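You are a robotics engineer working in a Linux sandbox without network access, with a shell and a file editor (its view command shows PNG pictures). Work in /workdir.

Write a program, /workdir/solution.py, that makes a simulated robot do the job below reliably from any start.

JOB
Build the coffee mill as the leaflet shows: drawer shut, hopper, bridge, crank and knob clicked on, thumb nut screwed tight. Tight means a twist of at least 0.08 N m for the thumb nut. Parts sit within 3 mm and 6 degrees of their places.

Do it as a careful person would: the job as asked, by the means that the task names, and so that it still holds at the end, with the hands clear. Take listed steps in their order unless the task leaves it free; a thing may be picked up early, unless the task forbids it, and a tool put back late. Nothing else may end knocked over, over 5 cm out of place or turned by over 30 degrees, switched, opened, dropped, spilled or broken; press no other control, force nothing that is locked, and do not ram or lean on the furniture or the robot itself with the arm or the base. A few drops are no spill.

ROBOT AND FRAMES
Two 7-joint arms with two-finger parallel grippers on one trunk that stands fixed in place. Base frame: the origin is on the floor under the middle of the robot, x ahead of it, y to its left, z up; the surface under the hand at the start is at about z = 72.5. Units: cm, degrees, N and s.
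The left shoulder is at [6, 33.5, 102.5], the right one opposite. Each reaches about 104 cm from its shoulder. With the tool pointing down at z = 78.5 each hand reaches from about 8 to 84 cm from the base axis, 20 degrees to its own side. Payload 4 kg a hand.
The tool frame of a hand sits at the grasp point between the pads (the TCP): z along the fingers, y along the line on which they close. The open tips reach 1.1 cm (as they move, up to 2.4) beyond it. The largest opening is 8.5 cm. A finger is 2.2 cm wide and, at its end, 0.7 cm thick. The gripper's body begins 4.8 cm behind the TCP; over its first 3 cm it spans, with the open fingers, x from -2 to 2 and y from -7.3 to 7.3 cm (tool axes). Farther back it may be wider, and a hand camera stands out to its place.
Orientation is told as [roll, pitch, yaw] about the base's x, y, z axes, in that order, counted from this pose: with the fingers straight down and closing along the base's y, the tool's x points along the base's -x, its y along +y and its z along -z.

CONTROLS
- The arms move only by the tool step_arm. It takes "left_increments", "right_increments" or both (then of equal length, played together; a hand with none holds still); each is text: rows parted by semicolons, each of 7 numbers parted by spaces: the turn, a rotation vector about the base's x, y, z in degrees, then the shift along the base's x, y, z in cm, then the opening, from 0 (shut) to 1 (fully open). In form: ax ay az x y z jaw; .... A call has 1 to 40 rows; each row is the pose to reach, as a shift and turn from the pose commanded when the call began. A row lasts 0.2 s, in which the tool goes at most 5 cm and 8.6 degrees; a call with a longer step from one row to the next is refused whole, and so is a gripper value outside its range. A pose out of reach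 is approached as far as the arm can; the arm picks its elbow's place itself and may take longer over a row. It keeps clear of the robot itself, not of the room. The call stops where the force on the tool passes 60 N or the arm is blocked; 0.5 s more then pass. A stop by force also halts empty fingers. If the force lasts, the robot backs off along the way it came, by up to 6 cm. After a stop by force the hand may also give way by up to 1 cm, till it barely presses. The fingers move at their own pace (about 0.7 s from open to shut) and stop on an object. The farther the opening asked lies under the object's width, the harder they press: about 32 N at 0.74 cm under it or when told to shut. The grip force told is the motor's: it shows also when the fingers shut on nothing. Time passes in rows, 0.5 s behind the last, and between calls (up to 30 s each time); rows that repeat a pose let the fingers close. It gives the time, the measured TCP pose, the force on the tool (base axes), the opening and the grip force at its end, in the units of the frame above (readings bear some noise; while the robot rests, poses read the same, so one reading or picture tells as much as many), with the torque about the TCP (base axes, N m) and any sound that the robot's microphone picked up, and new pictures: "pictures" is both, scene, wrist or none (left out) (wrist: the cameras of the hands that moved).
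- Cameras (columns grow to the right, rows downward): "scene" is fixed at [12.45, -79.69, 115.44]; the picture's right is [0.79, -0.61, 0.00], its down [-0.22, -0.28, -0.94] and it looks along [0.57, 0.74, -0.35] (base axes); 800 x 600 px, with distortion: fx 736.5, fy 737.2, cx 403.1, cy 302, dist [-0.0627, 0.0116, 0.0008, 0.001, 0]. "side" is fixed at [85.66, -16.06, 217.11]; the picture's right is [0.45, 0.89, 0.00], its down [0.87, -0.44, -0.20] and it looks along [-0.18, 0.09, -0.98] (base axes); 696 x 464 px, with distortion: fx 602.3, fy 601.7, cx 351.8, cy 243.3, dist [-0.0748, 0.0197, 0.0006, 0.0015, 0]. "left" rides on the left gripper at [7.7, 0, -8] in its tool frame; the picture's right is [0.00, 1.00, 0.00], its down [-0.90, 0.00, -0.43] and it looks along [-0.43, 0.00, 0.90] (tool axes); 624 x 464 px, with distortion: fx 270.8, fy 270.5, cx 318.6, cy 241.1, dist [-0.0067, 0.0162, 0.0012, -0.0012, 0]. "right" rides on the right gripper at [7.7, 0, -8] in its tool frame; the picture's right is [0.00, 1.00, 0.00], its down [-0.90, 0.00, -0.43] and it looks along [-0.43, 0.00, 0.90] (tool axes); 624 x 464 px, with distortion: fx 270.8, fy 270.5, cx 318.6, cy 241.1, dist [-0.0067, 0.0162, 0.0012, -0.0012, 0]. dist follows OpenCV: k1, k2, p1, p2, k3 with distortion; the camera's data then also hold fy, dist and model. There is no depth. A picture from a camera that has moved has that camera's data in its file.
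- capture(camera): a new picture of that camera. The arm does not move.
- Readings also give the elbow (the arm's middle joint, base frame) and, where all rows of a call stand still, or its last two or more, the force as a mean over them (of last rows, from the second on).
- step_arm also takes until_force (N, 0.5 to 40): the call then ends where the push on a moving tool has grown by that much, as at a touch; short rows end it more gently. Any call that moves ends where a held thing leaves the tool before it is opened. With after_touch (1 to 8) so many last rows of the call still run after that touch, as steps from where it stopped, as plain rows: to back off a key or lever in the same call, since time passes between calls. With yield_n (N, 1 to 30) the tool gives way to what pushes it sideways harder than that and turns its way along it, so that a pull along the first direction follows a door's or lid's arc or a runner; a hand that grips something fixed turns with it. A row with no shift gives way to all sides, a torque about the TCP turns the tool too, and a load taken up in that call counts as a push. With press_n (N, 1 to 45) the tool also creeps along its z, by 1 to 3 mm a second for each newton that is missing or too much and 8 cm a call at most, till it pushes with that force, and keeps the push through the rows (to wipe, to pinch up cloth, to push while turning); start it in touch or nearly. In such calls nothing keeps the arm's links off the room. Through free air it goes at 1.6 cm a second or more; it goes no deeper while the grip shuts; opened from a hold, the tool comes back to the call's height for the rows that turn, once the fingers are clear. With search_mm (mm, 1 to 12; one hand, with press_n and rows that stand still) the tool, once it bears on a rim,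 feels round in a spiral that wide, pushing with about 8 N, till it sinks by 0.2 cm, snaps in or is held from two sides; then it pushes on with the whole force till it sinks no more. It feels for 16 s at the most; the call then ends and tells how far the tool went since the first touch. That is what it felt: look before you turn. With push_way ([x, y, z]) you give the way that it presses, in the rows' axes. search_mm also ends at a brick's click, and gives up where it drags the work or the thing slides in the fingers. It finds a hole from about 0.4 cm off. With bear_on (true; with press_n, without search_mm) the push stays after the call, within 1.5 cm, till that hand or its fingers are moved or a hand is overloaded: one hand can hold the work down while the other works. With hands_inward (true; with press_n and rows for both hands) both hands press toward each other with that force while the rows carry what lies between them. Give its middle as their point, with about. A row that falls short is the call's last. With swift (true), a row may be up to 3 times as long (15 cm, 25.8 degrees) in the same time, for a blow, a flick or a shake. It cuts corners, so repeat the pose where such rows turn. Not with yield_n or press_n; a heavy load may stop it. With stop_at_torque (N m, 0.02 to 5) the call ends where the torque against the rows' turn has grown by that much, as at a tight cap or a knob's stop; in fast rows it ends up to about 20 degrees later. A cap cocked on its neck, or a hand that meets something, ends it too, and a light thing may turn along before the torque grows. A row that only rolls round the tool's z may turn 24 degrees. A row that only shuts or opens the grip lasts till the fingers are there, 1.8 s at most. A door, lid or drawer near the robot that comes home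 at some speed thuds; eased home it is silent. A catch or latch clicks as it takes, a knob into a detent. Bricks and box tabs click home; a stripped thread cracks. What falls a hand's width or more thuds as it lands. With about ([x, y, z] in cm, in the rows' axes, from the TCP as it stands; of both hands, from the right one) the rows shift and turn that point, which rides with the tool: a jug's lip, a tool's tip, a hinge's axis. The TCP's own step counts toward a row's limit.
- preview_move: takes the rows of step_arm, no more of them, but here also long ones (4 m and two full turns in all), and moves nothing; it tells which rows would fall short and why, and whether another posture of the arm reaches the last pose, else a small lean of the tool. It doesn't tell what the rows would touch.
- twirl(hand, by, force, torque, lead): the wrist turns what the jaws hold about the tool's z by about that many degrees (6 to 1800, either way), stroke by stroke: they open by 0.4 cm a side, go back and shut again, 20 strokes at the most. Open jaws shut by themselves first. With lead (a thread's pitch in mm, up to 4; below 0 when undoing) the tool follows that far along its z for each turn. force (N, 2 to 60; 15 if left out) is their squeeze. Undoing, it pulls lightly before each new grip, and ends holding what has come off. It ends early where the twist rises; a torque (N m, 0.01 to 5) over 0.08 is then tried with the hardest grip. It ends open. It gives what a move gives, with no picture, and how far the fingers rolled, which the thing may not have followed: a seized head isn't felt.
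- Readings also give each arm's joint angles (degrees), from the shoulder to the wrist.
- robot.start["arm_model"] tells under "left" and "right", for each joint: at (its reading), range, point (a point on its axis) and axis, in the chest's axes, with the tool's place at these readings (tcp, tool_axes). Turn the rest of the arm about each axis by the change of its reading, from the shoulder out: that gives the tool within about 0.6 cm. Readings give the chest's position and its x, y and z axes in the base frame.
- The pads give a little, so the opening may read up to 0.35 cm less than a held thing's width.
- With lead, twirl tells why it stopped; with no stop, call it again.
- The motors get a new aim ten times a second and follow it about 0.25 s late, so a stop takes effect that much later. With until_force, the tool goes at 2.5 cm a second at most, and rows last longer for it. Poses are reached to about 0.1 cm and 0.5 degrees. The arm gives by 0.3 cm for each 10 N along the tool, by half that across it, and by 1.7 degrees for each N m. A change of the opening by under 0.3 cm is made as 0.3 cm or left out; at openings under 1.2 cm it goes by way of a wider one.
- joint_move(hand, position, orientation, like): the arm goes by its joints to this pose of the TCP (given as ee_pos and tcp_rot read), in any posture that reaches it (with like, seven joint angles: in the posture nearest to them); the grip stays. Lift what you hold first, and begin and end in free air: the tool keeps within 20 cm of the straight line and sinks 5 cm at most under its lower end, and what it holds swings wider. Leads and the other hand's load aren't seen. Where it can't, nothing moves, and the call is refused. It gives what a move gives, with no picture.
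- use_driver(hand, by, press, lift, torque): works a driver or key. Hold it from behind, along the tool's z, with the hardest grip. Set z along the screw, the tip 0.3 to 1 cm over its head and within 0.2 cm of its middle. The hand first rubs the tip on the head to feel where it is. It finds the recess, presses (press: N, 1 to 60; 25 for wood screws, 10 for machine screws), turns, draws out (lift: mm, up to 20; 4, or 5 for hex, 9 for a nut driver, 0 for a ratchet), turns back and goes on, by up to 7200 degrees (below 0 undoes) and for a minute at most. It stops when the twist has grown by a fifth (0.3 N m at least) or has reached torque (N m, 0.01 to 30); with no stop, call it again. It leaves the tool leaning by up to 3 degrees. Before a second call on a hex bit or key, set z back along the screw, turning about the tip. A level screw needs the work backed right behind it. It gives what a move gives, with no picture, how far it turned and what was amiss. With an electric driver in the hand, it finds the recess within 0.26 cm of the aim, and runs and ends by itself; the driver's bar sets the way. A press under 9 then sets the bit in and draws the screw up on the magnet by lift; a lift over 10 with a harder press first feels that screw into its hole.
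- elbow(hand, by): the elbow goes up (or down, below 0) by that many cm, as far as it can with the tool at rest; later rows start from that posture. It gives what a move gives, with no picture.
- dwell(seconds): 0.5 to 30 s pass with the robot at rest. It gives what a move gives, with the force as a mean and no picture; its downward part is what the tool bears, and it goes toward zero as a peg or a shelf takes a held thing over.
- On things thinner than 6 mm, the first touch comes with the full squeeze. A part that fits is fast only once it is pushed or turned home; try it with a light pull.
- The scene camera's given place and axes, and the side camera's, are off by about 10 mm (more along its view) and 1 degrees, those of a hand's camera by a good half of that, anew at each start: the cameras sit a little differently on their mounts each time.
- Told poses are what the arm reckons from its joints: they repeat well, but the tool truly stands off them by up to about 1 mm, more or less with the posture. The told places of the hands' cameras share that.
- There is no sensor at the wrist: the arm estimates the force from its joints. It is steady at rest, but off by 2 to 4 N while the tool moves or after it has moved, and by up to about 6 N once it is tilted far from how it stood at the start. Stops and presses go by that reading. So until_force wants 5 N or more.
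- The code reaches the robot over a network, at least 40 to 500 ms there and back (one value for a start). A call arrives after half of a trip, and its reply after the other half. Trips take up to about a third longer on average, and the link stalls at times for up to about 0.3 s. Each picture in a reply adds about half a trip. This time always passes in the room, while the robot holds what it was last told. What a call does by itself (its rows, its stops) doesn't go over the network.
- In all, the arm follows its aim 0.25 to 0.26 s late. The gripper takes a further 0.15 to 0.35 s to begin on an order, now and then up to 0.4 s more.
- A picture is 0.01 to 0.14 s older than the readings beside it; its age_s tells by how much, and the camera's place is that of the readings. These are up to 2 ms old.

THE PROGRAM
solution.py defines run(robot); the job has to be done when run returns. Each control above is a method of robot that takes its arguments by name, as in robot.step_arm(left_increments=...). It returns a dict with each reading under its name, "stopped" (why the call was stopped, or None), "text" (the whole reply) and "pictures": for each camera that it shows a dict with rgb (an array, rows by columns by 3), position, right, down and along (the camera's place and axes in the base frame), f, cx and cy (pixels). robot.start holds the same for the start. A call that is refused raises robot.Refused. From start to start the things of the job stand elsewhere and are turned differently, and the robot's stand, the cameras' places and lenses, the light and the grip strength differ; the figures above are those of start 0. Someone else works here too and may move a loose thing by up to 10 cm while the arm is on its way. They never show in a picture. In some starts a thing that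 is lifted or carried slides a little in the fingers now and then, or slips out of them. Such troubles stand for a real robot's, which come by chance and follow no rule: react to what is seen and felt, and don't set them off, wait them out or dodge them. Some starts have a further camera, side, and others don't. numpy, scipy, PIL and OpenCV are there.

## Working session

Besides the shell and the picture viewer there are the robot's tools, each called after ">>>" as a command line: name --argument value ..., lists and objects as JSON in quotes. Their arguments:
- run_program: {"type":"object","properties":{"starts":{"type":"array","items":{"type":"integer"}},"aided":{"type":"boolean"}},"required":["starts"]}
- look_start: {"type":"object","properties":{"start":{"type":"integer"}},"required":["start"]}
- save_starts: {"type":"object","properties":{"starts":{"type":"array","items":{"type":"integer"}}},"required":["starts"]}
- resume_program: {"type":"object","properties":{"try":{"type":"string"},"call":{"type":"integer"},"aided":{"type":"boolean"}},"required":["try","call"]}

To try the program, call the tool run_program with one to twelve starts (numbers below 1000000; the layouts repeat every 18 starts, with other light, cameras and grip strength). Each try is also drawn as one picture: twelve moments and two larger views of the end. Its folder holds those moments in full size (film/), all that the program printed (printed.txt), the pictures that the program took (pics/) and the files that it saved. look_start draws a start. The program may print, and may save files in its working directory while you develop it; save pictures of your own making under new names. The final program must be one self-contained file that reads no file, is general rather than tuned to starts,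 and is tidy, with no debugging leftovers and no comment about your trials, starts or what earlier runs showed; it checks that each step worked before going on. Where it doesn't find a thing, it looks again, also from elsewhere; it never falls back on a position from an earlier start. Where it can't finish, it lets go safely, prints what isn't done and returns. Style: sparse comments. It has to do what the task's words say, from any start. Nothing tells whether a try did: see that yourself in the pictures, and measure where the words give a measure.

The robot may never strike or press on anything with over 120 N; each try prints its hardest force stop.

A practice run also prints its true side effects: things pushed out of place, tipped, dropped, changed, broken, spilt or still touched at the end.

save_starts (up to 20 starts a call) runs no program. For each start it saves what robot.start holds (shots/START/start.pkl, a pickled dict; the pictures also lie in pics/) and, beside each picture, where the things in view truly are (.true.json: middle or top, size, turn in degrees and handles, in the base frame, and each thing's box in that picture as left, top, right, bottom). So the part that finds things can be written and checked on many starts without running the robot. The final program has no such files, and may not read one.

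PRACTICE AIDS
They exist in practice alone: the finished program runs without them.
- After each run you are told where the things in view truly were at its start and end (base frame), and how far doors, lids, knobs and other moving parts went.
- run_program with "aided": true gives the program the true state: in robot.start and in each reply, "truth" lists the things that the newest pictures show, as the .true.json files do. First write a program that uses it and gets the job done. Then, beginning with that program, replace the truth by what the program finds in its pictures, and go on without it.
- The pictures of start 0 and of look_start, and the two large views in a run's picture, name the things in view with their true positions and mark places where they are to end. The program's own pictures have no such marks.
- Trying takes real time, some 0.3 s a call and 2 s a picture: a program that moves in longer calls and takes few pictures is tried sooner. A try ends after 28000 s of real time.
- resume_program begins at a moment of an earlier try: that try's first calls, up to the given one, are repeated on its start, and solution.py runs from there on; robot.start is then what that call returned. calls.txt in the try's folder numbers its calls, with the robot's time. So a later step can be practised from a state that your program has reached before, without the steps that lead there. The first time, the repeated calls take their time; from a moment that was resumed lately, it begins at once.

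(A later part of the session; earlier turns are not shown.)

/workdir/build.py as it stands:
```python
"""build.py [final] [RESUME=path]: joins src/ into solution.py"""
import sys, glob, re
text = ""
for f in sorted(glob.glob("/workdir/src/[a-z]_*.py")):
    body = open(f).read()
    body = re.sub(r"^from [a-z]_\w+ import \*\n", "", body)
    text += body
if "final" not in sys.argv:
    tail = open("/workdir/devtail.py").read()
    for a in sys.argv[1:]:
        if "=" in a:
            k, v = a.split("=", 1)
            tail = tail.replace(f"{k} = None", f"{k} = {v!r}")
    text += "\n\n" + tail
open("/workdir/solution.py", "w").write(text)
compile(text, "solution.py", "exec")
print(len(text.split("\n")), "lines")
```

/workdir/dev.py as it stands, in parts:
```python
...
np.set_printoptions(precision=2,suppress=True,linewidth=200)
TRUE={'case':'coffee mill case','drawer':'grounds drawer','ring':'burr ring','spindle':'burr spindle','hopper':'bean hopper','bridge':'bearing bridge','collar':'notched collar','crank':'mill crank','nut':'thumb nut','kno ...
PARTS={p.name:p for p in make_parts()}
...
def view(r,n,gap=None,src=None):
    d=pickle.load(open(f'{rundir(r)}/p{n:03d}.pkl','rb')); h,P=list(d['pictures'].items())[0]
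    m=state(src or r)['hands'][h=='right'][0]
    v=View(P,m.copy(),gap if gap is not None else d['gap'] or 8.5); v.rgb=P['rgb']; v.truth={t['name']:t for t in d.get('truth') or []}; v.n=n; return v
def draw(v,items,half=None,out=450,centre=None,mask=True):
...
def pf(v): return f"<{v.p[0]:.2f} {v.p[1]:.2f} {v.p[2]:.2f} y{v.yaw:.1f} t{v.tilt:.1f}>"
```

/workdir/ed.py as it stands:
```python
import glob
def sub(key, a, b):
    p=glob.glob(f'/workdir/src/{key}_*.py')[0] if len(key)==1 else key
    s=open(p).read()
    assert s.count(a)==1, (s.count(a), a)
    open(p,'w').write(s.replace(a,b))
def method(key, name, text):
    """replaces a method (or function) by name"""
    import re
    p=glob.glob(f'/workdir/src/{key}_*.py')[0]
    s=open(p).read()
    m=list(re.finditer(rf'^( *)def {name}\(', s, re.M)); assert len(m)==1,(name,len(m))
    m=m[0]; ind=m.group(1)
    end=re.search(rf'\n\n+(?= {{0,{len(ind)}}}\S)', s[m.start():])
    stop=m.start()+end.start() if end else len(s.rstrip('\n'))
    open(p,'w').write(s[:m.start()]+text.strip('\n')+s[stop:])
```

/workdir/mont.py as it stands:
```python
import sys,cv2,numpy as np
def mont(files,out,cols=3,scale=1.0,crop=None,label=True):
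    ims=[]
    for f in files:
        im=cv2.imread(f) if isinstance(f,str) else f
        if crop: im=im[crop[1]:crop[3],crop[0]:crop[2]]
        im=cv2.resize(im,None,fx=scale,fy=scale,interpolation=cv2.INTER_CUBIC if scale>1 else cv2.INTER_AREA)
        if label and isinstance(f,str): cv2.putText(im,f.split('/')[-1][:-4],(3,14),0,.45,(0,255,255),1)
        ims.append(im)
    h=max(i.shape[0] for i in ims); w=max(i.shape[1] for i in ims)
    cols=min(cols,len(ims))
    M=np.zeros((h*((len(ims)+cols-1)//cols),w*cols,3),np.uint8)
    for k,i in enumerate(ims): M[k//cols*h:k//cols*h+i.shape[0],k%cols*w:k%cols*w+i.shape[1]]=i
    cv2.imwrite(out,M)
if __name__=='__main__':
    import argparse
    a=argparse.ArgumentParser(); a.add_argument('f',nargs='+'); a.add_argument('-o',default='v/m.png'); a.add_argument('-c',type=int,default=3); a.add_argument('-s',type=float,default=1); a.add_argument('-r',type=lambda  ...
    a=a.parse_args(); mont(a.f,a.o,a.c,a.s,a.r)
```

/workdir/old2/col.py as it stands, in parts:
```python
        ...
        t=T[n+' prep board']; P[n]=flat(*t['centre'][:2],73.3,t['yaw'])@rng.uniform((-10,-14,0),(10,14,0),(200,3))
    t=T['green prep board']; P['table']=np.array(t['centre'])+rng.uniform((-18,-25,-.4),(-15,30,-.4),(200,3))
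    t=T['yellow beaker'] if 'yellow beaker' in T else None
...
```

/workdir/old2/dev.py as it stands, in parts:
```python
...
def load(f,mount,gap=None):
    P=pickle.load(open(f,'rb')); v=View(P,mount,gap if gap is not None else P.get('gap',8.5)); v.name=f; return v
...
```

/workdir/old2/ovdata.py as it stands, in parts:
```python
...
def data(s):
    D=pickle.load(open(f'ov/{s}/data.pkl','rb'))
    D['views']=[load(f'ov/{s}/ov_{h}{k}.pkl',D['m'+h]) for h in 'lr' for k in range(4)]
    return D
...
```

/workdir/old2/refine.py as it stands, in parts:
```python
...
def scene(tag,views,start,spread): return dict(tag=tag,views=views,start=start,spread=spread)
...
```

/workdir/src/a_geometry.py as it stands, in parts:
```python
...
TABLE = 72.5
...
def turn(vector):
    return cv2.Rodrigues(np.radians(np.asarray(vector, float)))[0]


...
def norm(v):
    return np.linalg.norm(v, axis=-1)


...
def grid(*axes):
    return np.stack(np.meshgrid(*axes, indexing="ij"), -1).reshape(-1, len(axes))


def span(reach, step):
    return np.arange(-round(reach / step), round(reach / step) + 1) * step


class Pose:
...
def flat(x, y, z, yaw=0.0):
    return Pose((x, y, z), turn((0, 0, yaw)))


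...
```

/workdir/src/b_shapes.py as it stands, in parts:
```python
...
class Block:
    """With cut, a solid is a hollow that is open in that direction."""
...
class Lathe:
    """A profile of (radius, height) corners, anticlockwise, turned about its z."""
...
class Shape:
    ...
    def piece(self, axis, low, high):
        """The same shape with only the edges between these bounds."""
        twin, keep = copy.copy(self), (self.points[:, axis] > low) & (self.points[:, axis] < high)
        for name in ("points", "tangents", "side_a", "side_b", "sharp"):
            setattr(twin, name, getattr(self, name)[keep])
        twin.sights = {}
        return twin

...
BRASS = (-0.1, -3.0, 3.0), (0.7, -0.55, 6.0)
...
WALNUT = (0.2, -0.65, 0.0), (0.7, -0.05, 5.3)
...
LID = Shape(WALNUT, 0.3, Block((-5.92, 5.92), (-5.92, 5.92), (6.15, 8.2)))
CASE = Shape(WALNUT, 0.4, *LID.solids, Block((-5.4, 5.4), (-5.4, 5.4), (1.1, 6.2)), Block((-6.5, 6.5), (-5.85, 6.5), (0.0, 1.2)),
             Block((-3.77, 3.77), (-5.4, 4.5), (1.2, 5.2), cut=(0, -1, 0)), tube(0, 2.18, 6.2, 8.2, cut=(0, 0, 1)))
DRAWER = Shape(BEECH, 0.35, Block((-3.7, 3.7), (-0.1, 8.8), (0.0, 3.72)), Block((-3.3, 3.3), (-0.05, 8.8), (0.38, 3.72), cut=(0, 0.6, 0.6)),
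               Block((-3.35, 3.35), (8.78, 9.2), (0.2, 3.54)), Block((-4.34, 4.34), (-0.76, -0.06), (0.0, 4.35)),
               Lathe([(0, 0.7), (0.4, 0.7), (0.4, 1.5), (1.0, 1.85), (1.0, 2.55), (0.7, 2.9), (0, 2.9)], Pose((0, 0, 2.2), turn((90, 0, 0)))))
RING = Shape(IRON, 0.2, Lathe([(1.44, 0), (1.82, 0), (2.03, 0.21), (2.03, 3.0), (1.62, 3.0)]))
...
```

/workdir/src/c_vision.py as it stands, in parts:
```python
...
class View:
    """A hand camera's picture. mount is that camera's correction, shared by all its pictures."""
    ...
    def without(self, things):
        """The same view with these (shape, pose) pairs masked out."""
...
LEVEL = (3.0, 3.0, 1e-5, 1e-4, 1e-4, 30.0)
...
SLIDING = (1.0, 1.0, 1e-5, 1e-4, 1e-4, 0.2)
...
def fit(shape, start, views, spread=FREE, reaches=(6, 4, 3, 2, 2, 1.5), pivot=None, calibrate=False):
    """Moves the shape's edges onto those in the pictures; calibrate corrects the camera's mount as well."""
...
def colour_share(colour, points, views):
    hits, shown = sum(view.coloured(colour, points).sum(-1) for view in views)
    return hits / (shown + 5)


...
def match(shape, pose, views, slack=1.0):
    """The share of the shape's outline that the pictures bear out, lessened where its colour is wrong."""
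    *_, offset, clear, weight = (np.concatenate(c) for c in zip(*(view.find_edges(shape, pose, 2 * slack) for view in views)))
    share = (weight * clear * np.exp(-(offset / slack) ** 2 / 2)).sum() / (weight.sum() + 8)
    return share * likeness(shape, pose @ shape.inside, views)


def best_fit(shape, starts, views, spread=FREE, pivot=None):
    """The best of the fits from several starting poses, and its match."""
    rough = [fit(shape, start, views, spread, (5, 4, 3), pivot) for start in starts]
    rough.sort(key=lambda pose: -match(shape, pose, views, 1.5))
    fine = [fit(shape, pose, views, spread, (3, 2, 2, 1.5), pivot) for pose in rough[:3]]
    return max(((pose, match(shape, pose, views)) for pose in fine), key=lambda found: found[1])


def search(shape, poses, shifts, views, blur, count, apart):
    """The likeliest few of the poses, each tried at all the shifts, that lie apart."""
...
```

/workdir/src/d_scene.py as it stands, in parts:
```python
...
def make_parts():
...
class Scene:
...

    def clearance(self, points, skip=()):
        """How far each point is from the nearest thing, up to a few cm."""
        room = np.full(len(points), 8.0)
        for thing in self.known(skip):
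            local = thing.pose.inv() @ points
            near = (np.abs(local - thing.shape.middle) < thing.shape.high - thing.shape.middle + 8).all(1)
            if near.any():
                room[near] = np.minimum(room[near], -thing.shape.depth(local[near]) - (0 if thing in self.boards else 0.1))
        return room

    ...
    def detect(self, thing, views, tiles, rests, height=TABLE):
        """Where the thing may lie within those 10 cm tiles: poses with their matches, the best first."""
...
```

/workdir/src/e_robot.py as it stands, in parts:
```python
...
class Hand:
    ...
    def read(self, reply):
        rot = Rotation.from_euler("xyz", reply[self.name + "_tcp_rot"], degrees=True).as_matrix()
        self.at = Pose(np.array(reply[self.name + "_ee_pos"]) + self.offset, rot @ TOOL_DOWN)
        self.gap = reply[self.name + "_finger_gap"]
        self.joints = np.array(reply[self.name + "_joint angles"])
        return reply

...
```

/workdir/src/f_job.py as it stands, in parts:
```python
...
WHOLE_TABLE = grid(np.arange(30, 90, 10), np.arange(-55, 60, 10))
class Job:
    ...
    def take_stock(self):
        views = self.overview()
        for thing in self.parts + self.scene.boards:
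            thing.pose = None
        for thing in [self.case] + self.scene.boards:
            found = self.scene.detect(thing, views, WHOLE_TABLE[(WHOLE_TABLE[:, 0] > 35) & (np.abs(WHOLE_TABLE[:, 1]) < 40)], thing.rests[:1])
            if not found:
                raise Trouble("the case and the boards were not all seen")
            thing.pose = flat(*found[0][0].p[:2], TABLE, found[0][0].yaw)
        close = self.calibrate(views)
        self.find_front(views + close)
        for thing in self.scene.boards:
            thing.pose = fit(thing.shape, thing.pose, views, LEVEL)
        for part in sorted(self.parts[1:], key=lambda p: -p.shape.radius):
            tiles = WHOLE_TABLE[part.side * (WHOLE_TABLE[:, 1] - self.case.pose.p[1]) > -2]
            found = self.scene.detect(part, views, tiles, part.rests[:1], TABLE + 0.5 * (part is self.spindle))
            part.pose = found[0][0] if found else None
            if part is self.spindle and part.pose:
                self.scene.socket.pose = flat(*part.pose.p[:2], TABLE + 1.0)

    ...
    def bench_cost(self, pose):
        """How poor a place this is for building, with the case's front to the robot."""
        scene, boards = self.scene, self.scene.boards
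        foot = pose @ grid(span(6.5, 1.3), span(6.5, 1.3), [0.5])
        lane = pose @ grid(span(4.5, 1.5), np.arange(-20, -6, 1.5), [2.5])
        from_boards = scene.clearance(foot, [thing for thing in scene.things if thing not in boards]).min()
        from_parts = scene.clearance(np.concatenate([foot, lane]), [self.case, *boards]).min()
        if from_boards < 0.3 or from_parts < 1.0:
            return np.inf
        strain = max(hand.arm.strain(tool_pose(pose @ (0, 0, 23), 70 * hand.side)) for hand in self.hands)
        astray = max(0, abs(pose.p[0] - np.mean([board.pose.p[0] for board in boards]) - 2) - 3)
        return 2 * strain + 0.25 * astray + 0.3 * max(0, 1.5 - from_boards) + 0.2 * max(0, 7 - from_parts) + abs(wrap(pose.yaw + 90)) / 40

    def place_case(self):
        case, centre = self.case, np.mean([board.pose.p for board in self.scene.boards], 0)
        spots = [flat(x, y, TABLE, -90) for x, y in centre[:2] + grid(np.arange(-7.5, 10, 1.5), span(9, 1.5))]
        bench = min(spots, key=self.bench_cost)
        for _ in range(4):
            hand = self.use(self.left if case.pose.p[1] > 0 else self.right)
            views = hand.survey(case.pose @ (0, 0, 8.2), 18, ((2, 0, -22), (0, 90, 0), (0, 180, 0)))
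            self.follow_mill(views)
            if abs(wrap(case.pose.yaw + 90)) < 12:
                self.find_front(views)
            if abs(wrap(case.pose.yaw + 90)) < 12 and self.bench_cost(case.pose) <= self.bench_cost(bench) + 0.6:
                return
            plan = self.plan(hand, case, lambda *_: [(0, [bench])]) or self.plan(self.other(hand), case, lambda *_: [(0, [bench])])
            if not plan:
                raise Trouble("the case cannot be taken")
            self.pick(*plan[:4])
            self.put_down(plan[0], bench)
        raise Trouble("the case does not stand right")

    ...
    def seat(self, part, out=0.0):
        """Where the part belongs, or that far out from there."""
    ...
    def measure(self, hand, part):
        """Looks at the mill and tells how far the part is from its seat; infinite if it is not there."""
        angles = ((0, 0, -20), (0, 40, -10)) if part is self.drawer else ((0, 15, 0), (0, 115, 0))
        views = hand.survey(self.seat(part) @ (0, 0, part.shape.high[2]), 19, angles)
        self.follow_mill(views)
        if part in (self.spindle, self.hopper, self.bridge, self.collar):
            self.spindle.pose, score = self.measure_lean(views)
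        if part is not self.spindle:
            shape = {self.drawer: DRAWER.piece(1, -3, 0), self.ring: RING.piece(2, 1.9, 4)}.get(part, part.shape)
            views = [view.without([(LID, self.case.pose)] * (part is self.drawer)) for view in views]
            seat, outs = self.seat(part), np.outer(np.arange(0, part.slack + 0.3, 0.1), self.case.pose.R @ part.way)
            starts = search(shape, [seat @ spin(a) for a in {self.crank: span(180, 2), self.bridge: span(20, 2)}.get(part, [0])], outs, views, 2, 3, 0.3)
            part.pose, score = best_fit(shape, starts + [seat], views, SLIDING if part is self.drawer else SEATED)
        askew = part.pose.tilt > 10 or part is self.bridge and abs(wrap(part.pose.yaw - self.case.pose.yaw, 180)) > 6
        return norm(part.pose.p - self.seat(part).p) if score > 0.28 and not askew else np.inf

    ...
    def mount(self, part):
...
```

```bash
cd /workdir && cat > t.py <<'E'
from dev import *
views=[view(32,n) for n in (4,6,8,10,14,16,18,20)]
for v in views: v.mount[:]=0
parts=make_parts(); sc=Scene(parts)
for pose,s in sc.detect(parts[0],views,WHOLE_TABLE[(WHOLE_TABLE[:, 0] > 35) & (np.abs(WHOLE_TABLE[:, 1]) < 40)],parts[0].rests[:1]):
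    print(pf(pose),round(s,3), colour_share(WALNUT,pose@CASE.inside,views))
mont([np.array(v.rgb)[:,:,::-1] for v in views],'v/m.png',3)
E
OMP_NUM_THREADS=1 python t.py; python - <<'E'
import json,glob
for s in range(18):
    f=glob.glob(f'/workdir/shots/{s}/**/*scene*.true.json',recursive=True)[0]
    d=json.load(open(f)); d=d if isinstance(d,list) else d.get('things',d)
    print(s,[(t['name'][:6],t.get('centre') or t.get('middle')) for t in d if 'case' in t['name'] or 'board' in t['name'] or 'leaf' in t['name']])
E
```

```text
<56.92 -9.53 73.14 y13.5 t0.7> 0.315 0.8940678
<85.84 26.86 73.27 y3.4 t1.5> 0.302 0.794702
<85.72 -27.03 72.46 y79.2 t1.0> 0.274 0.7463768
<85.92 26.23 73.15 y84.1 t1.4> 0.267 0.75
<85.47 -23.42 73.24 y9.3 t1.5> 0.225 0.6277372
<82.77 -1.10 72.26 y-2.8 t0.9> 0.195 0.46907216
<84.51 -7.88 73.33 y78.0 t2.2> 0.179 0.42857143
<83.20 -10.98 72.41 y-0.5 t1.8> 0.178 0.5114943
0 [('coffee', [58.5, -5.7, 76.6]), ('green ', [61.5, -29.9, 72.9]), ('cream ', [62.9, 22.9, 73.4])]
1 [('coffee', [58.3, -4.9, 76.6]), ('green ', [65.1, -32.1, 72.9]), ('cream ', [64.1, 24.3, 73.4])]
2 [('coffee', [65.9, 9.2, 76.6]), ('cream ', [62.7, 32.3, 73.4]), ('green ', [63.7, -23.0, 72.9])]
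3 [('coffee', [53.4, -11.1, 76.6]), ('cream ', [54.3, 10.7, 73.4]), ('green ', [56.4, -36.5, 72.9])]
4 [('coffee', [55.7, -8.6, 76.6]), ('cream ', [52.9, 14.3, 73.4]), ('green ', [46.2, -34.2, 72.9]), ('coffee', [82.5, -8.3, 85.8])]
5 [('coffee', [56.8, 5.4, 76.6]), ('green ', [51.2, -21.9, 72.9]), ('cream ', [54.1, 33.8, 73.4])]
6 [('coffee', [65.2, 0.3, 76.6]), ('green ', [60.8, -28.6, 72.9]), ('cream ', [61.8, 28.0, 73.4])]
7 [('coffee', [69.5, -4.1, 76.6]), ('green ', [62.5, -29.6, 72.9]), ('cream ', [63.0, 27.8, 73.4])]
8 [('coffee', [53.8, -2.9, 76.6]), ('cream ', [53.6, 23.8, 73.4]), ('green ', [51.4, -31.0, 72.9]), ('coffee', [83.9, 7.4, 85.8])]
9 [('coffee', [56.7, -8.1, 76.6]), ('cream ', [61.2, 16.2, 73.4]), ('green ', [59.7, -31.5, 72.9])]
10 [('coffee', [53.5, -10.7, 76.6]), ('cream ', [51.6, 17.1, 73.4]), ('green ', [53.0, -34.9, 72.9])]
11 [('coffee', [63.2, -2.6, 76.6]), ('green ', [56.6, -29.7, 72.9]), ('cream ', [58.8, 24.4, 73.4])]
12 [('coffee', [60.9, 13.0, 76.6]), ('cream ', [49.0, 35.6, 73.4]), ('green ', [51.9, -12.6, 72.9])]
13 [('coffee', [54.4, 0.1, 76.6]), ('green ', [45.9, -23.2, 72.9]), ('cream ', [46.7, 28.2, 73.4]), ('coffee', [82.5, -8.3, 85.8])]
14 [('coffee', [61.5, 3.4, 76.6]), ('cream ', [51.2, 24.9, 73.4]), ('green ', [55.2, -28.1, 72.9])]
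15 [('coffee', [73.5, 16.2, 76.6]), ('cream ', [62.5, 37.5, 73.4]), ('green ', [62.4, -20.0, 72.9])]
16 [('coffee', [57.5, 10.3, 76.6]), ('cream ', [46.9, 32.2, 73.4]), ('green ', [48.3, -19.9, 72.9])]
17 [('coffee', [52.8, 2.9, 76.6]), ('cream ', [48.4, 30.9, 73.4]), ('green ', [47.2, -20.3, 72.9]), ('coffee', [82.0, 14.6, 85.8])]
```

View /workdir/v/m.png

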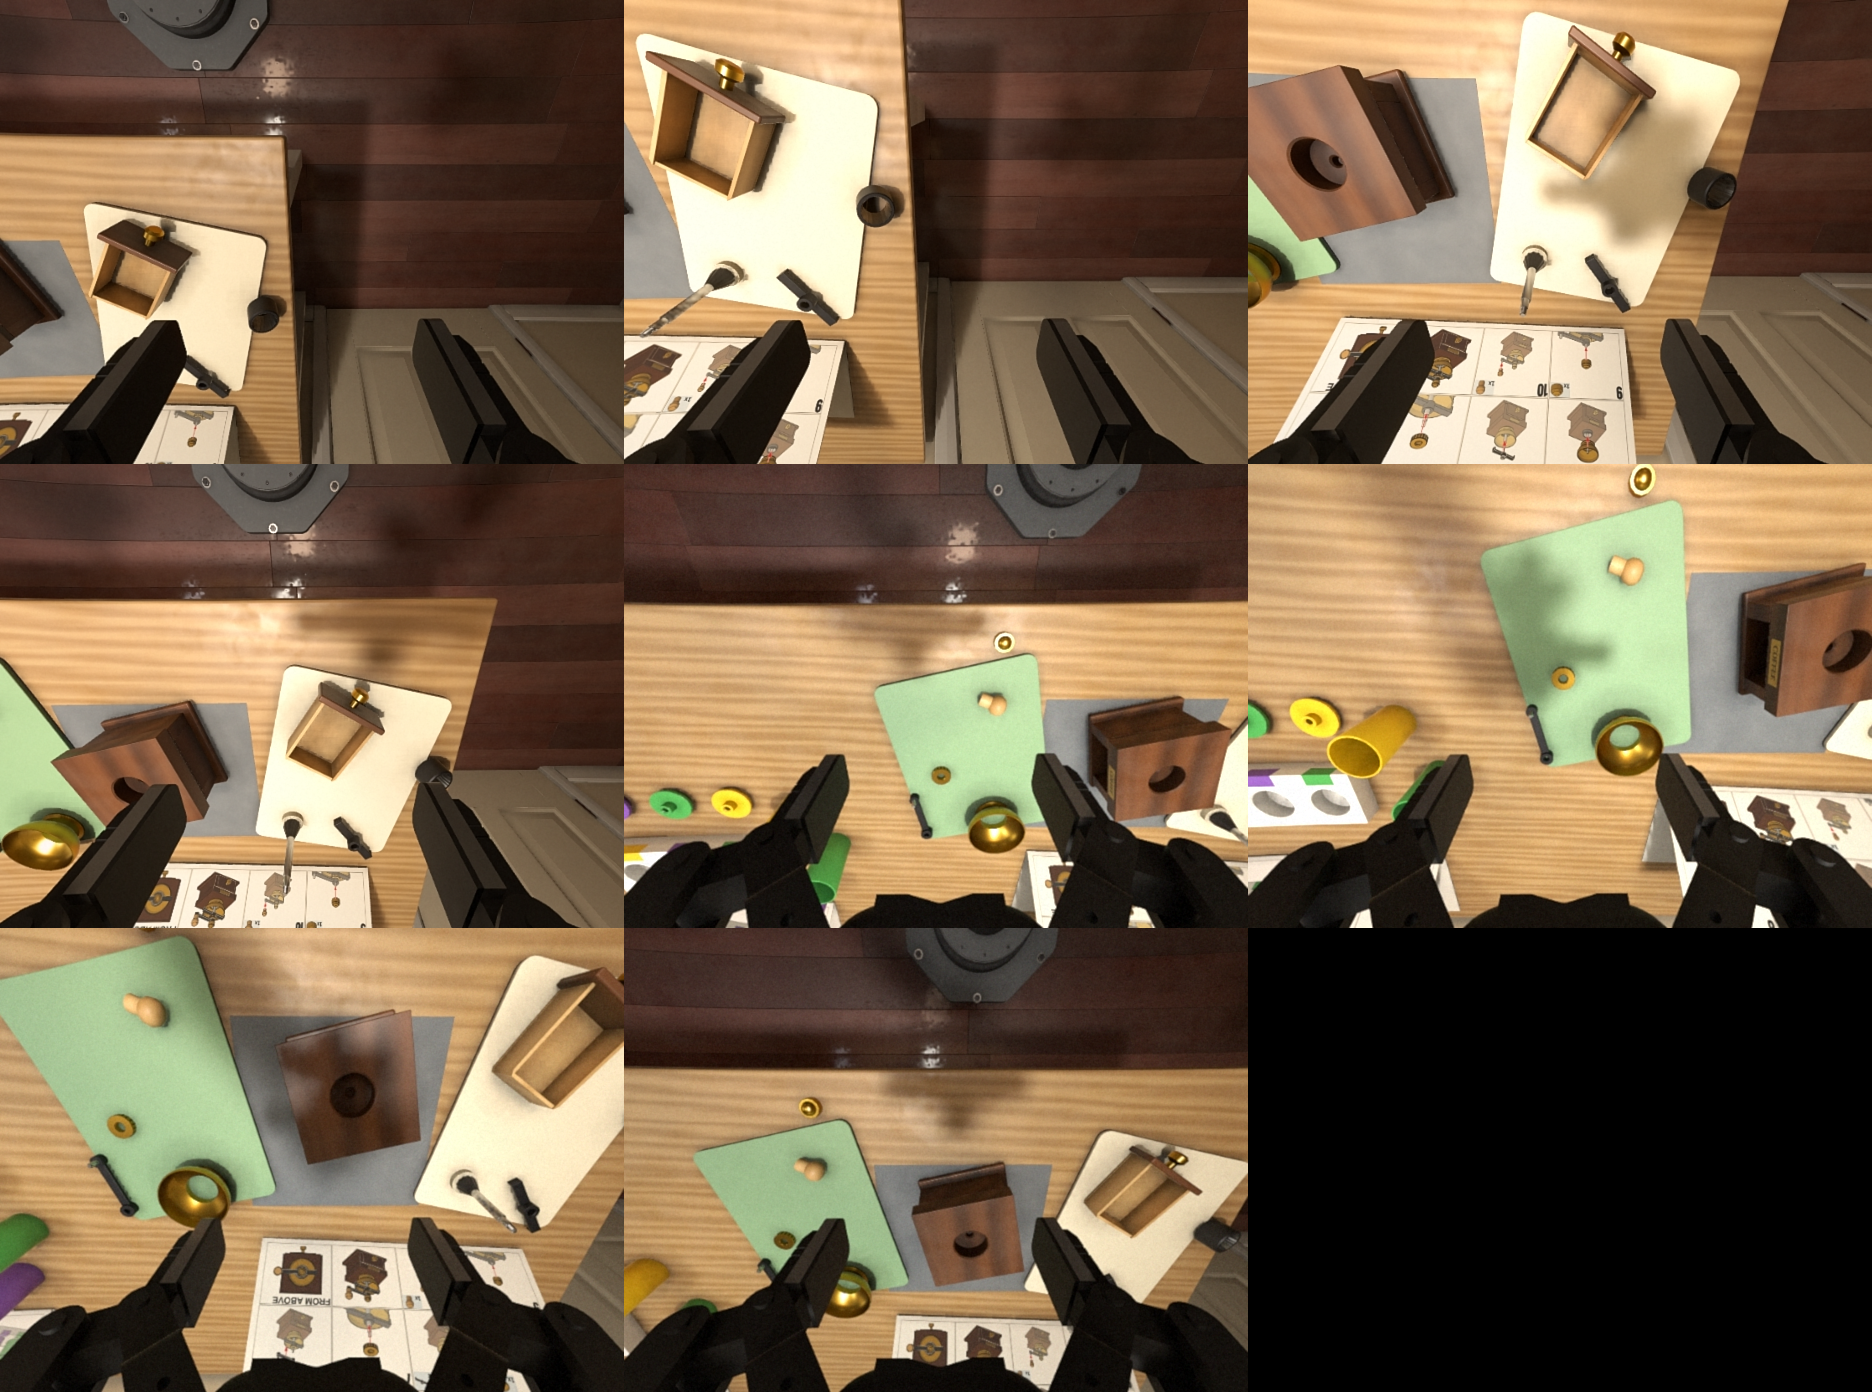

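```bash
cd /workdir && cat > t.py <<'E'
from dev import *
import os
def ov(d):
    vs=[]; m={'left':np.zeros(6),'right':np.zeros(6)}; truth={}
    for f in sorted(glob.glob(d+'/p0*.pkl'))[:8]:
        r=pickle.load(open(f,'rb')); h,P=list(r['pictures'].items())[0]
        vs.append(View(P,m[h],8.5))
        for t in r.get('truth') or []: truth.setdefault(t['name'],t)
    return vs,truth
for d in sorted(glob.glob('runs/026*')+glob.glob('runs/025*')+glob.glob('runs/027*')+glob.glob('runs/032*'))[int(sys.argv[1])::2]:
    views,truth=ov(d)
    parts=make_parts(); sc=Scene(parts)
    out=d[5:]
    for b,n in zip(sc.boards,('cream prep board','green prep board')):
        found=sc.detect(b,views,WHOLE_TABLE[(WHOLE_TABLE[:, 0] > 35) & (np.abs(WHOLE_TABLE[:, 1]) < 45)],b.rests[:1])
        b.pose=flat(*found[0][0].p[:2],TABLE,found[0][0].yaw)
        out+=f" {norm(b.pose.p[:2]-truth[n]['centre'][:2]):.1f}({found[0][1]:.2f})"
    c=np.mean([b.pose.p[:2] for b in sc.boards],0)
    t=np.array(truth['coffee mill case']['centre'][:2])
    found=sc.detect(parts[0],views,c+grid(span(10,10),span(10,10)),parts[0].rests[:1])
    for slack in (1,3):
        good=[match(CASE,p,views,slack) for p,s in found if norm(p.p[:2]-t)<2.5]; bad=[match(CASE,p,views,slack) for p,s in found if norm(p.p[:2]-t)>=2.5]
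        out+=f" | {max(good+[0]):.2f} {max(bad+[0]):.2f}"
    print(out,flush=True)
E
(OMP_NUM_THREADS=1 python t.py 0 > v/a.txt &  OMP_NUM_THREADS=1 python t.py 1 > v/b.txt; wait); cat v/a.txt v/b.txt
```

```text
Traceback (most recent call last):
  File "/workdir/t.py", line 16, in <module>
    b.pose=flat(*found[0][0].p[:2],TABLE,found[0][0].yaw)
                 ~~~~~^^^
IndexError: list index out of range
Traceback (most recent call last):
  File "/workdir/t.py", line 16, in <module>
    b.pose=flat(*found[0][0].p[:2],TABLE,found[0][0].yaw)
                 ~~~~~^^^
IndexError: list index out of range
```

```bash
cd /workdir && ls runs/025_start36 runs/027_start46 | tr '\n' ' '; head -40 runs/027_start46/log.txt | cut -c1-140
```

```text
runs/025_start36: cal_l0.pkl cal_l0.png cal_l1.pkl cal_l1.png cal_l2.pkl cal_l2.png cal_l3.pkl cal_l3.png cal_l4.pkl cal_l4.png cal_r0.pkl cal_r0.png cal_r1.pkl cal_r1.png cal_r2.pkl cal_r2.png cal_r3.pkl cal_r3.png cal_r4.pkl cal_r4.png calls.txt data.pkl film film.png ov_l0.pkl ov_l0.png ov_l1.pkl ov_l1.png ov_l2.pkl ov_l2.png ov_l3.pkl ov_l3.png ov_r0.pkl ov_r0.png ov_r1.pkl ov_r1.png ov_r2.pkl ov_r2.png ov_r3.pkl ov_r3.png pics printed.txt solution.py  runs/027_start46: cal_l0.pkl cal_l0.png cal_l1.pkl cal_l1.png cal_l2.pkl cal_l2.png cal_l3.pkl cal_l3.png cal_l4.pkl cal_l4.png cal_r0.pkl cal_r0.png cal_r1.pkl cal_r1.png cal_r2.pkl cal_r2.png cal_r3.pkl cal_r3.png cal_r4.pkl cal_r4.png calls.txt data.pkl film film.png ov_l0.pkl ov_l0.png ov_l1.pkl ov_l1.png ov_l2.pkl ov_l2.png ov_l3.pkl ov_l3.png ov_r0.pkl ov_r0.png ov_r1.pkl ov_r1.png ov_r2.pkl ov_r2.png ov_r3.pkl ov_r3.png pics printed.txt solution.py head: cannot open 'runs/027_start46/log.txt' for reading: No such file or directory
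```

```bash
cd /workdir && python - <<'E'
import pickle
d=pickle.load(open('runs/027_start46/ov_l0.pkl','rb')); print(type(d), d.keys() if hasattr(d,'keys') else len(d))
d=pickle.load(open('runs/027_start46/data.pkl','rb')); print(type(d), d.keys() if hasattr(d,'keys') else len(d))
for k,v in d.items(): print(k,str(v)[:300])
E
```

```text
<class 'dict'> dict_keys(['position', 'right', 'down', 'along', 'f', 'cx', 'cy', 'fy', 'dist', 'model', 'age_s', 'rgb', 'gap', 'mount', 'truth'])
<class 'dict'> dict_keys(['T', 'ml', 'mr', 'log', 'start'])
T {'coffee mill case': {'name': 'coffee mill case', 'centre': [53.5, -10.7, 76.6], 'size': [13.2, 12.6, 8.2], 'yaw': 120.0, 'tilt': 0, 'foot_top_z': [72.5, 80.7]}, 'grounds drawer': {'name': 'grounds drawer', 'centre': [67.2, 22.6, 75.5], 'size': [8.8, 12.2, 4.4], 'yaw': -95.0, 'tilt': 7, 'foot_top_z'
ml [-0.41834974 -0.08466089  0.66087576 -0.2779397  -0.03205513 -0.01151343]
mr [ 0.26651047  0.33005712 -0.19906001  0.38963869 -0.29203669  0.58439217]
log [{'stopped': None, 'text': "t: 1.4\nleft_ee_pos: [44.94, 9.47, 104.49]\nleft_tcp_rot: [-0.1, 0.0, -0.1]\nleft_wrist_force: [-0.4, 0.3, -1.2]\nleft_ft_torque: [-0.01, 0.09, -0.03]\nleft_finger_gap: 8.51\nleft_grip_force: 0.0\nleft_joint angles: [11.2, 23.3, -29.9, 80.6, 11.5, 79.1, 138.8]\nleft_elbow
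start {'stopped': None, 'text': 't: 0.0\nleft_ee_pos: [44.93, 9.47, 104.49]\nleft_tcp_rot: [-0.1, 0.0, -0.1]\nleft_wrist_force: [0.0, 0.0, 0.0]\nleft_ft_torque: [0.0, 0.0, 0.0]\nleft_finger_gap: 8.51\nleft_grip_force: 0.1\nleft_joint angles: [11.3, 23.3, -29.9, 80.6, 11.6, 79.1, 138.8]\nleft_elbow: [22.09
```

```bash
cd /workdir && python - <<'E'
s=open('t.py').read()
a=s.index('def ov'); b=s.index('for d in sorted')
s=s[:a]+'''def ov(d):
    m={'l':np.zeros(6),'r':np.zeros(6)}
    return [View(pickle.load(open(f,'rb')),m[f[-6]],8.5) for f in sorted(glob.glob(d+'/ov_*.pkl'))],pickle.load(open(d+'/data.pkl','rb'))['T']
'''+s[b:].replace("+glob.glob('runs/032*')","")
open('t.py','w').write(s)
E
(OMP_NUM_THREADS=1 python t.py 0 > v/a.txt &  OMP_NUM_THREADS=1 python t.py 1 > v/b.txt; wait); cat v/a.txt v/b.txt
```

```text
025_start36 0.4(0.66) 0.5(0.60) | 0.40 0.20 | 0.61 0.34
026_start38 0.6(0.57) 0.5(0.51) | 0.45 0.18 | 0.66 0.34
026_start40 0.4(0.37) 1.5(0.52) | 0.34 0.16 | 0.53 0.29
026_start42 0.6(0.34) 0.5(0.59) | 0.32 0.17 | 0.54 0.31
026_start44 0.7(0.57) 0.4(0.47) | 0.41 0.17 | 0.62 0.29
027_start46 0.2(0.51) 0.2(0.40) | 0.48 0.16 | 0.69 0.28
027_start48 0.6(0.63) 0.8(0.50) | 0.52 0.21 | 0.71 0.33
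027_start50 0.3(0.56) 0.9(0.60) | 0.38 0.17 | 0.55 0.31
027_start52 0.2(0.58) 0.3(0.43) | 0.47 0.18 | 0.63 0.29
026_start37 0.4(0.55) 0.4(0.54) | 0.39 0.18 | 0.61 0.34
026_start39 0.3(0.50) 0.6(0.58) | 0.37 0.17 | 0.56 0.30
026_start41 1.0(0.58) 0.5(0.57) | 0.50 0.20 | 0.66 0.28
026_start43 0.5(0.51) 1.1(0.38) | 0.32 0.18 | 0.56 0.32
026_start45 0.7(0.34) 1.4(0.47) | 0.40 0.18 | 0.61 0.31
027_start47 1.7(0.48) 0.1(0.43) | 0.33 0.18 | 0.51 0.33
027_start49 0.2(0.56) 1.1(0.34) | 0.37 0.18 | 0.49 0.29
027_start51 0.8(0.53) 0.6(0.53) | 0.43 0.18 | 0.64 0.28
027_start53 0.3(0.61) 0.8(0.52) | 0.36 0.17 | 0.62 0.30
```

```bash
cd /workdir && cat > t.py <<'E'
from ed import *
sub('f',"""        for thing in [self.case] + self.scene.boards:
            found = self.scene.detect(thing, views, WHOLE_TABLE[(WHOLE_TABLE[:, 0] > 35) & (np.abs(WHOLE_TABLE[:, 1]) < 40)], thing.rests[:1])
""","""        for thing in self.scene.boards + [self.case]:
            tiles = self.scene.centre() + grid(span(10, 10), span(10, 10)) if thing is self.case else WHOLE_TABLE
            found = self.scene.detect(thing, views, tiles, thing.rests)
""")
sub('f',"""        case, centre = self.case, np.mean([board.pose.p for board in self.scene.boards], 0)
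        spots = [flat(x, y, TABLE, -90) for x, y in centre[:2] + grid(""","""        case = self.case
        spots = [flat(x, y, TABLE, -90) for x, y in self.scene.centre() + grid(""")
sub('f',"np.mean([board.pose.p[0] for board in boards])","scene.centre()[0]")
sub('d',"""    def clearance(self""","""    def centre(self):
        return np.mean([board.pose.p[:2] for board in self.boards], 0)

    def clearance(self""")
sub('b',"""DRAWER = Shape(""","""PULL = Shape(BRASS, 0.15, Lathe([(0, 0.7), (0.4, 0.7), (0.4, 1.5), (1.0, 1.85), (1.0, 2.55), (0.7, 2.9), (0, 2.9)], Pose((0, 0, 2.2), turn((90, 0, 0)))))
DRAWER = Shape(""")
sub('b',""" Block((-4.34, 4.34), (-0.76, -0.06), (0.0, 4.35)),
               Lathe([(0, 0.7), (0.4, 0.7), (0.4, 1.5), (1.0, 1.85), (1.0, 2.55), (0.7, 2.9), (0, 2.9)], Pose((0, 0, 2.2), turn((90, 0, 0)))))""",""" Block((-4.34, 4.34), (-0.76, -0.06), (0.0, 4.35)), *PULL.solids)""")
sub('f',"self.drawer: DRAWER.piece(1, -3, 0)","self.drawer: PULL")
E
python t.py; cat > t.py <<'E'
from dev import *
ims=[]
for r,ns in ((32,(115,117)),(32,(126,128)),(32,(138,140)),(29,(85,87))):
    vs=[view(r,n) for n in ns]
    t=vs[0].truth['coffee mill case']; case=flat(*t['centre'][:2],72.5,t['yaw'])@Pose((0,-0.29,0))
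    case=fit(LID,case,vs,LEVEL)
    part=PARTS['drawer']; seat=case@Pose(part.seat)
    views=[v.without([(LID,case)]) for v in vs]
    outs=np.outer(np.arange(0, part.slack + 0.3, 0.1), case.R @ part.way)
    starts=search(PULL,[seat],outs,views,2,3,0.3)
    pose,s=best_fit(PULL,starts+[seat],views,SLIDING)
    print(pf(pose),s,pose.p-seat.p,pose@DRAWER.middle-vs[0].truth['grounds drawer']['centre'])
    ims+=[draw(v,[(PULL,pose)],half=40,out=400) for v in views]
mont(ims,'v/m.png',4)
E
python t.py
```

```text
<48.97 -7.51 73.70 y-89.9 t0.0> 0.38858513070323086 [-4.43 -0.02  0.  ] [ 0.02  0.1  -0.03]
<53.45 -7.51 73.70 y-90.0 t0.0> 0.4023595928207557 [-0.06 -0.04  0.  ] [ 0.1   0.09 -0.03]
<53.44 -7.43 73.70 y-89.9 t0.0> 0.42038770228093747 [-0.08  0.06  0.  ] [ 0.09  0.17 -0.03]
<47.20 -3.88 73.70 y-90.0 t0.0> 0.43212152273636517 [-0.12  0.08  0.  ] [-0.05  0.12 -0.03]
```

View /workdir/v/m.png

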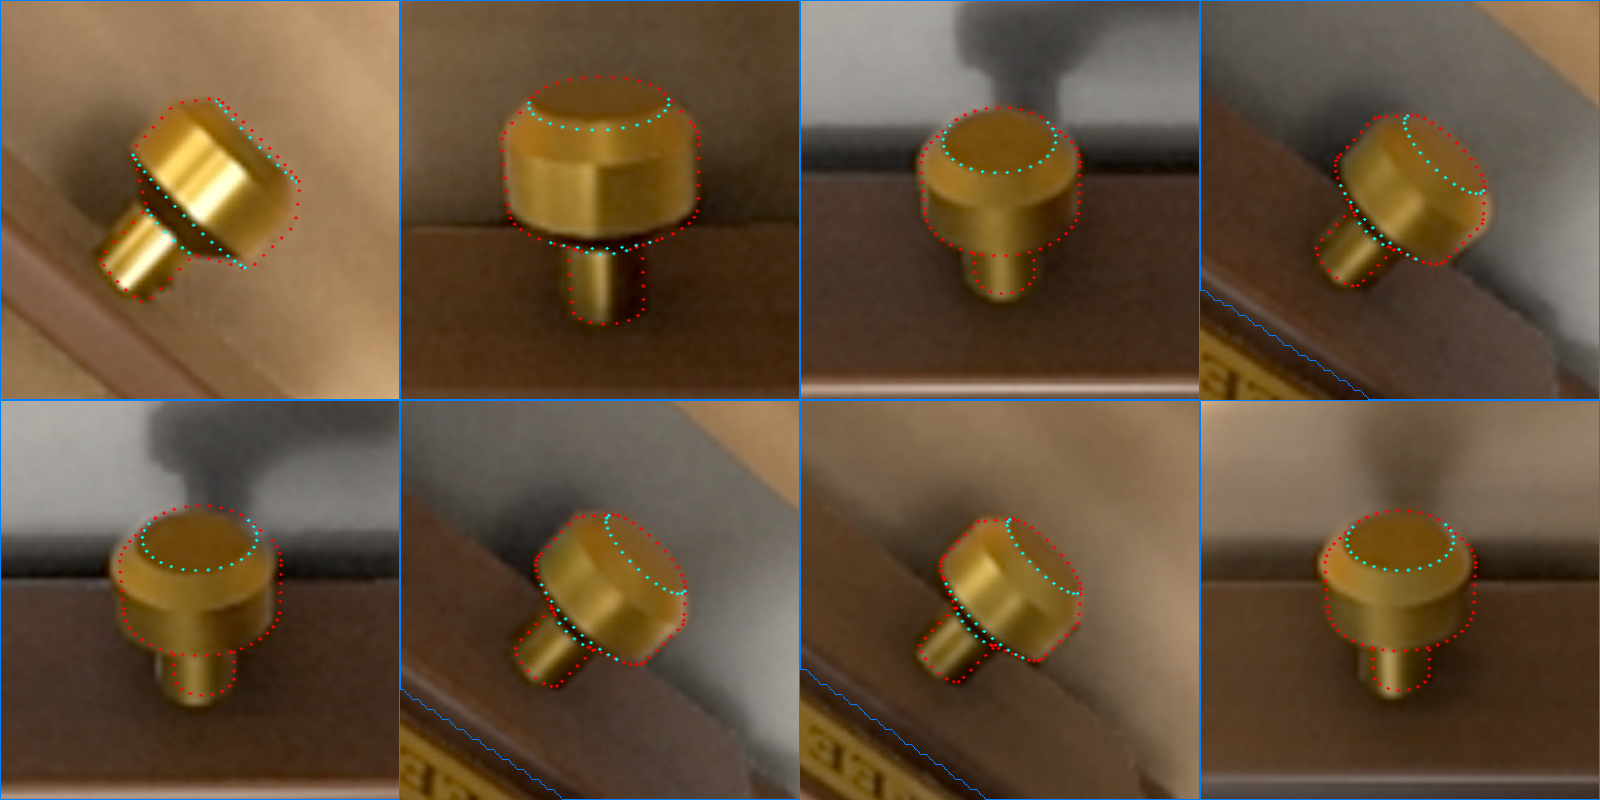

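```bash
cd /workdir && python build.py RESUME=/workdir/runs/032_start27/state_drawer.pkl; sed -n 92,97p runs/032_start27/calls.txt | cut -c1-150
```

```text
1518 lines
92 225.9 s capture
93 229.3 s step_arm
94 229.4 s capture
95 230.8 s step_arm
96 234.7 s joint_move
97 237.1 s step_arm
```

>>> resume_program --try "032_start27" --call 94 --aided true

```text
start 27: the program ran to its end; ended at 536 s after 154 calls; force stops 0; side effects: none; picture: runs/033_start27/film.png
truly, at the start (base frame, cm): coffee mill case middle [56.7, -8.1, 76.6], turned 13.0 degrees; grounds drawer middle [51.9, 14.8, 75.5], turned -122.0 degrees; burr ring middle [60.3, 29.0, 74.5], turned 34.0 degrees; burr spindle middle [69.7, 8.6, 79.1], turned -103.0 degrees; notched collar middle [61.8, -36.2, 73.7], turned -138.0 degrees; bean hopper middle [70.5, -27.6, 75.3], turned -172.0 degrees; bearing bridge middle [73.7, 18.4, 74.3], turned -146.0 degrees; mill crank middle [70.3, -39.7, 74.4], turned -167.0 degrees; thumb nut middle [41.4, -28.3, 73.4], turned -29.0 degrees; crank knob middle [49.2, -29.3, 74.5], turned -46.0 degrees; cream prep board middle [61.2, 16.2, 73.4], turned -103.0 degrees; green prep board middle [59.7, -31.5, 72.9], turned -77.0 degrees; coffee mill leaflet middle [90.9, 0.0, 85.8], turned -93.0 degrees
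truly, at the end (base frame, cm): coffee mill case middle [59.2, -7.5, 76.6], turned -90.0 degrees; grounds drawer middle [56.5, -7.6, 75.9], turned -90.0 degrees; burr ring middle [58.9, -7.5, 80.2], turned 73.0 degrees; burr spindle middle [60.3, 1.2, 73.4], turned 106.0 degrees; notched collar middle [61.8, -36.2, 73.7], turned -138.0 degrees; bean hopper middle [70.5, -27.6, 75.3], turned -172.0 degrees; bearing bridge middle [73.7, 18.4, 74.3], turned -146.0 degrees; mill crank middle [70.3, -39.7, 74.4], turned -167.0 degrees; thumb nut middle [41.4, -28.3, 73.4], turned -29.0 degrees; crank knob middle [49.2, -29.3, 74.5], turned -46.0 degrees; green prep board middle [59.7, -31.5, 72.9], turned -77.0 degrees
Trouble: the spindle slipped out of the fingers.
Trouble: the spindle cannot be taken as it lies.
Trouble: the spindle cannot be taken as it lies.
Trouble: the spindle cannot be taken as it lies.
Trouble: the spindle cannot be taken as it lies.
Trouble: the fingers did not get hold of the spindle.
Trouble: the spindle cannot be taken as it lies.
Not done: spindle, hopper, bridge, collar, crank, nut, knob
calls 248 t 535.6 cpu 58
```

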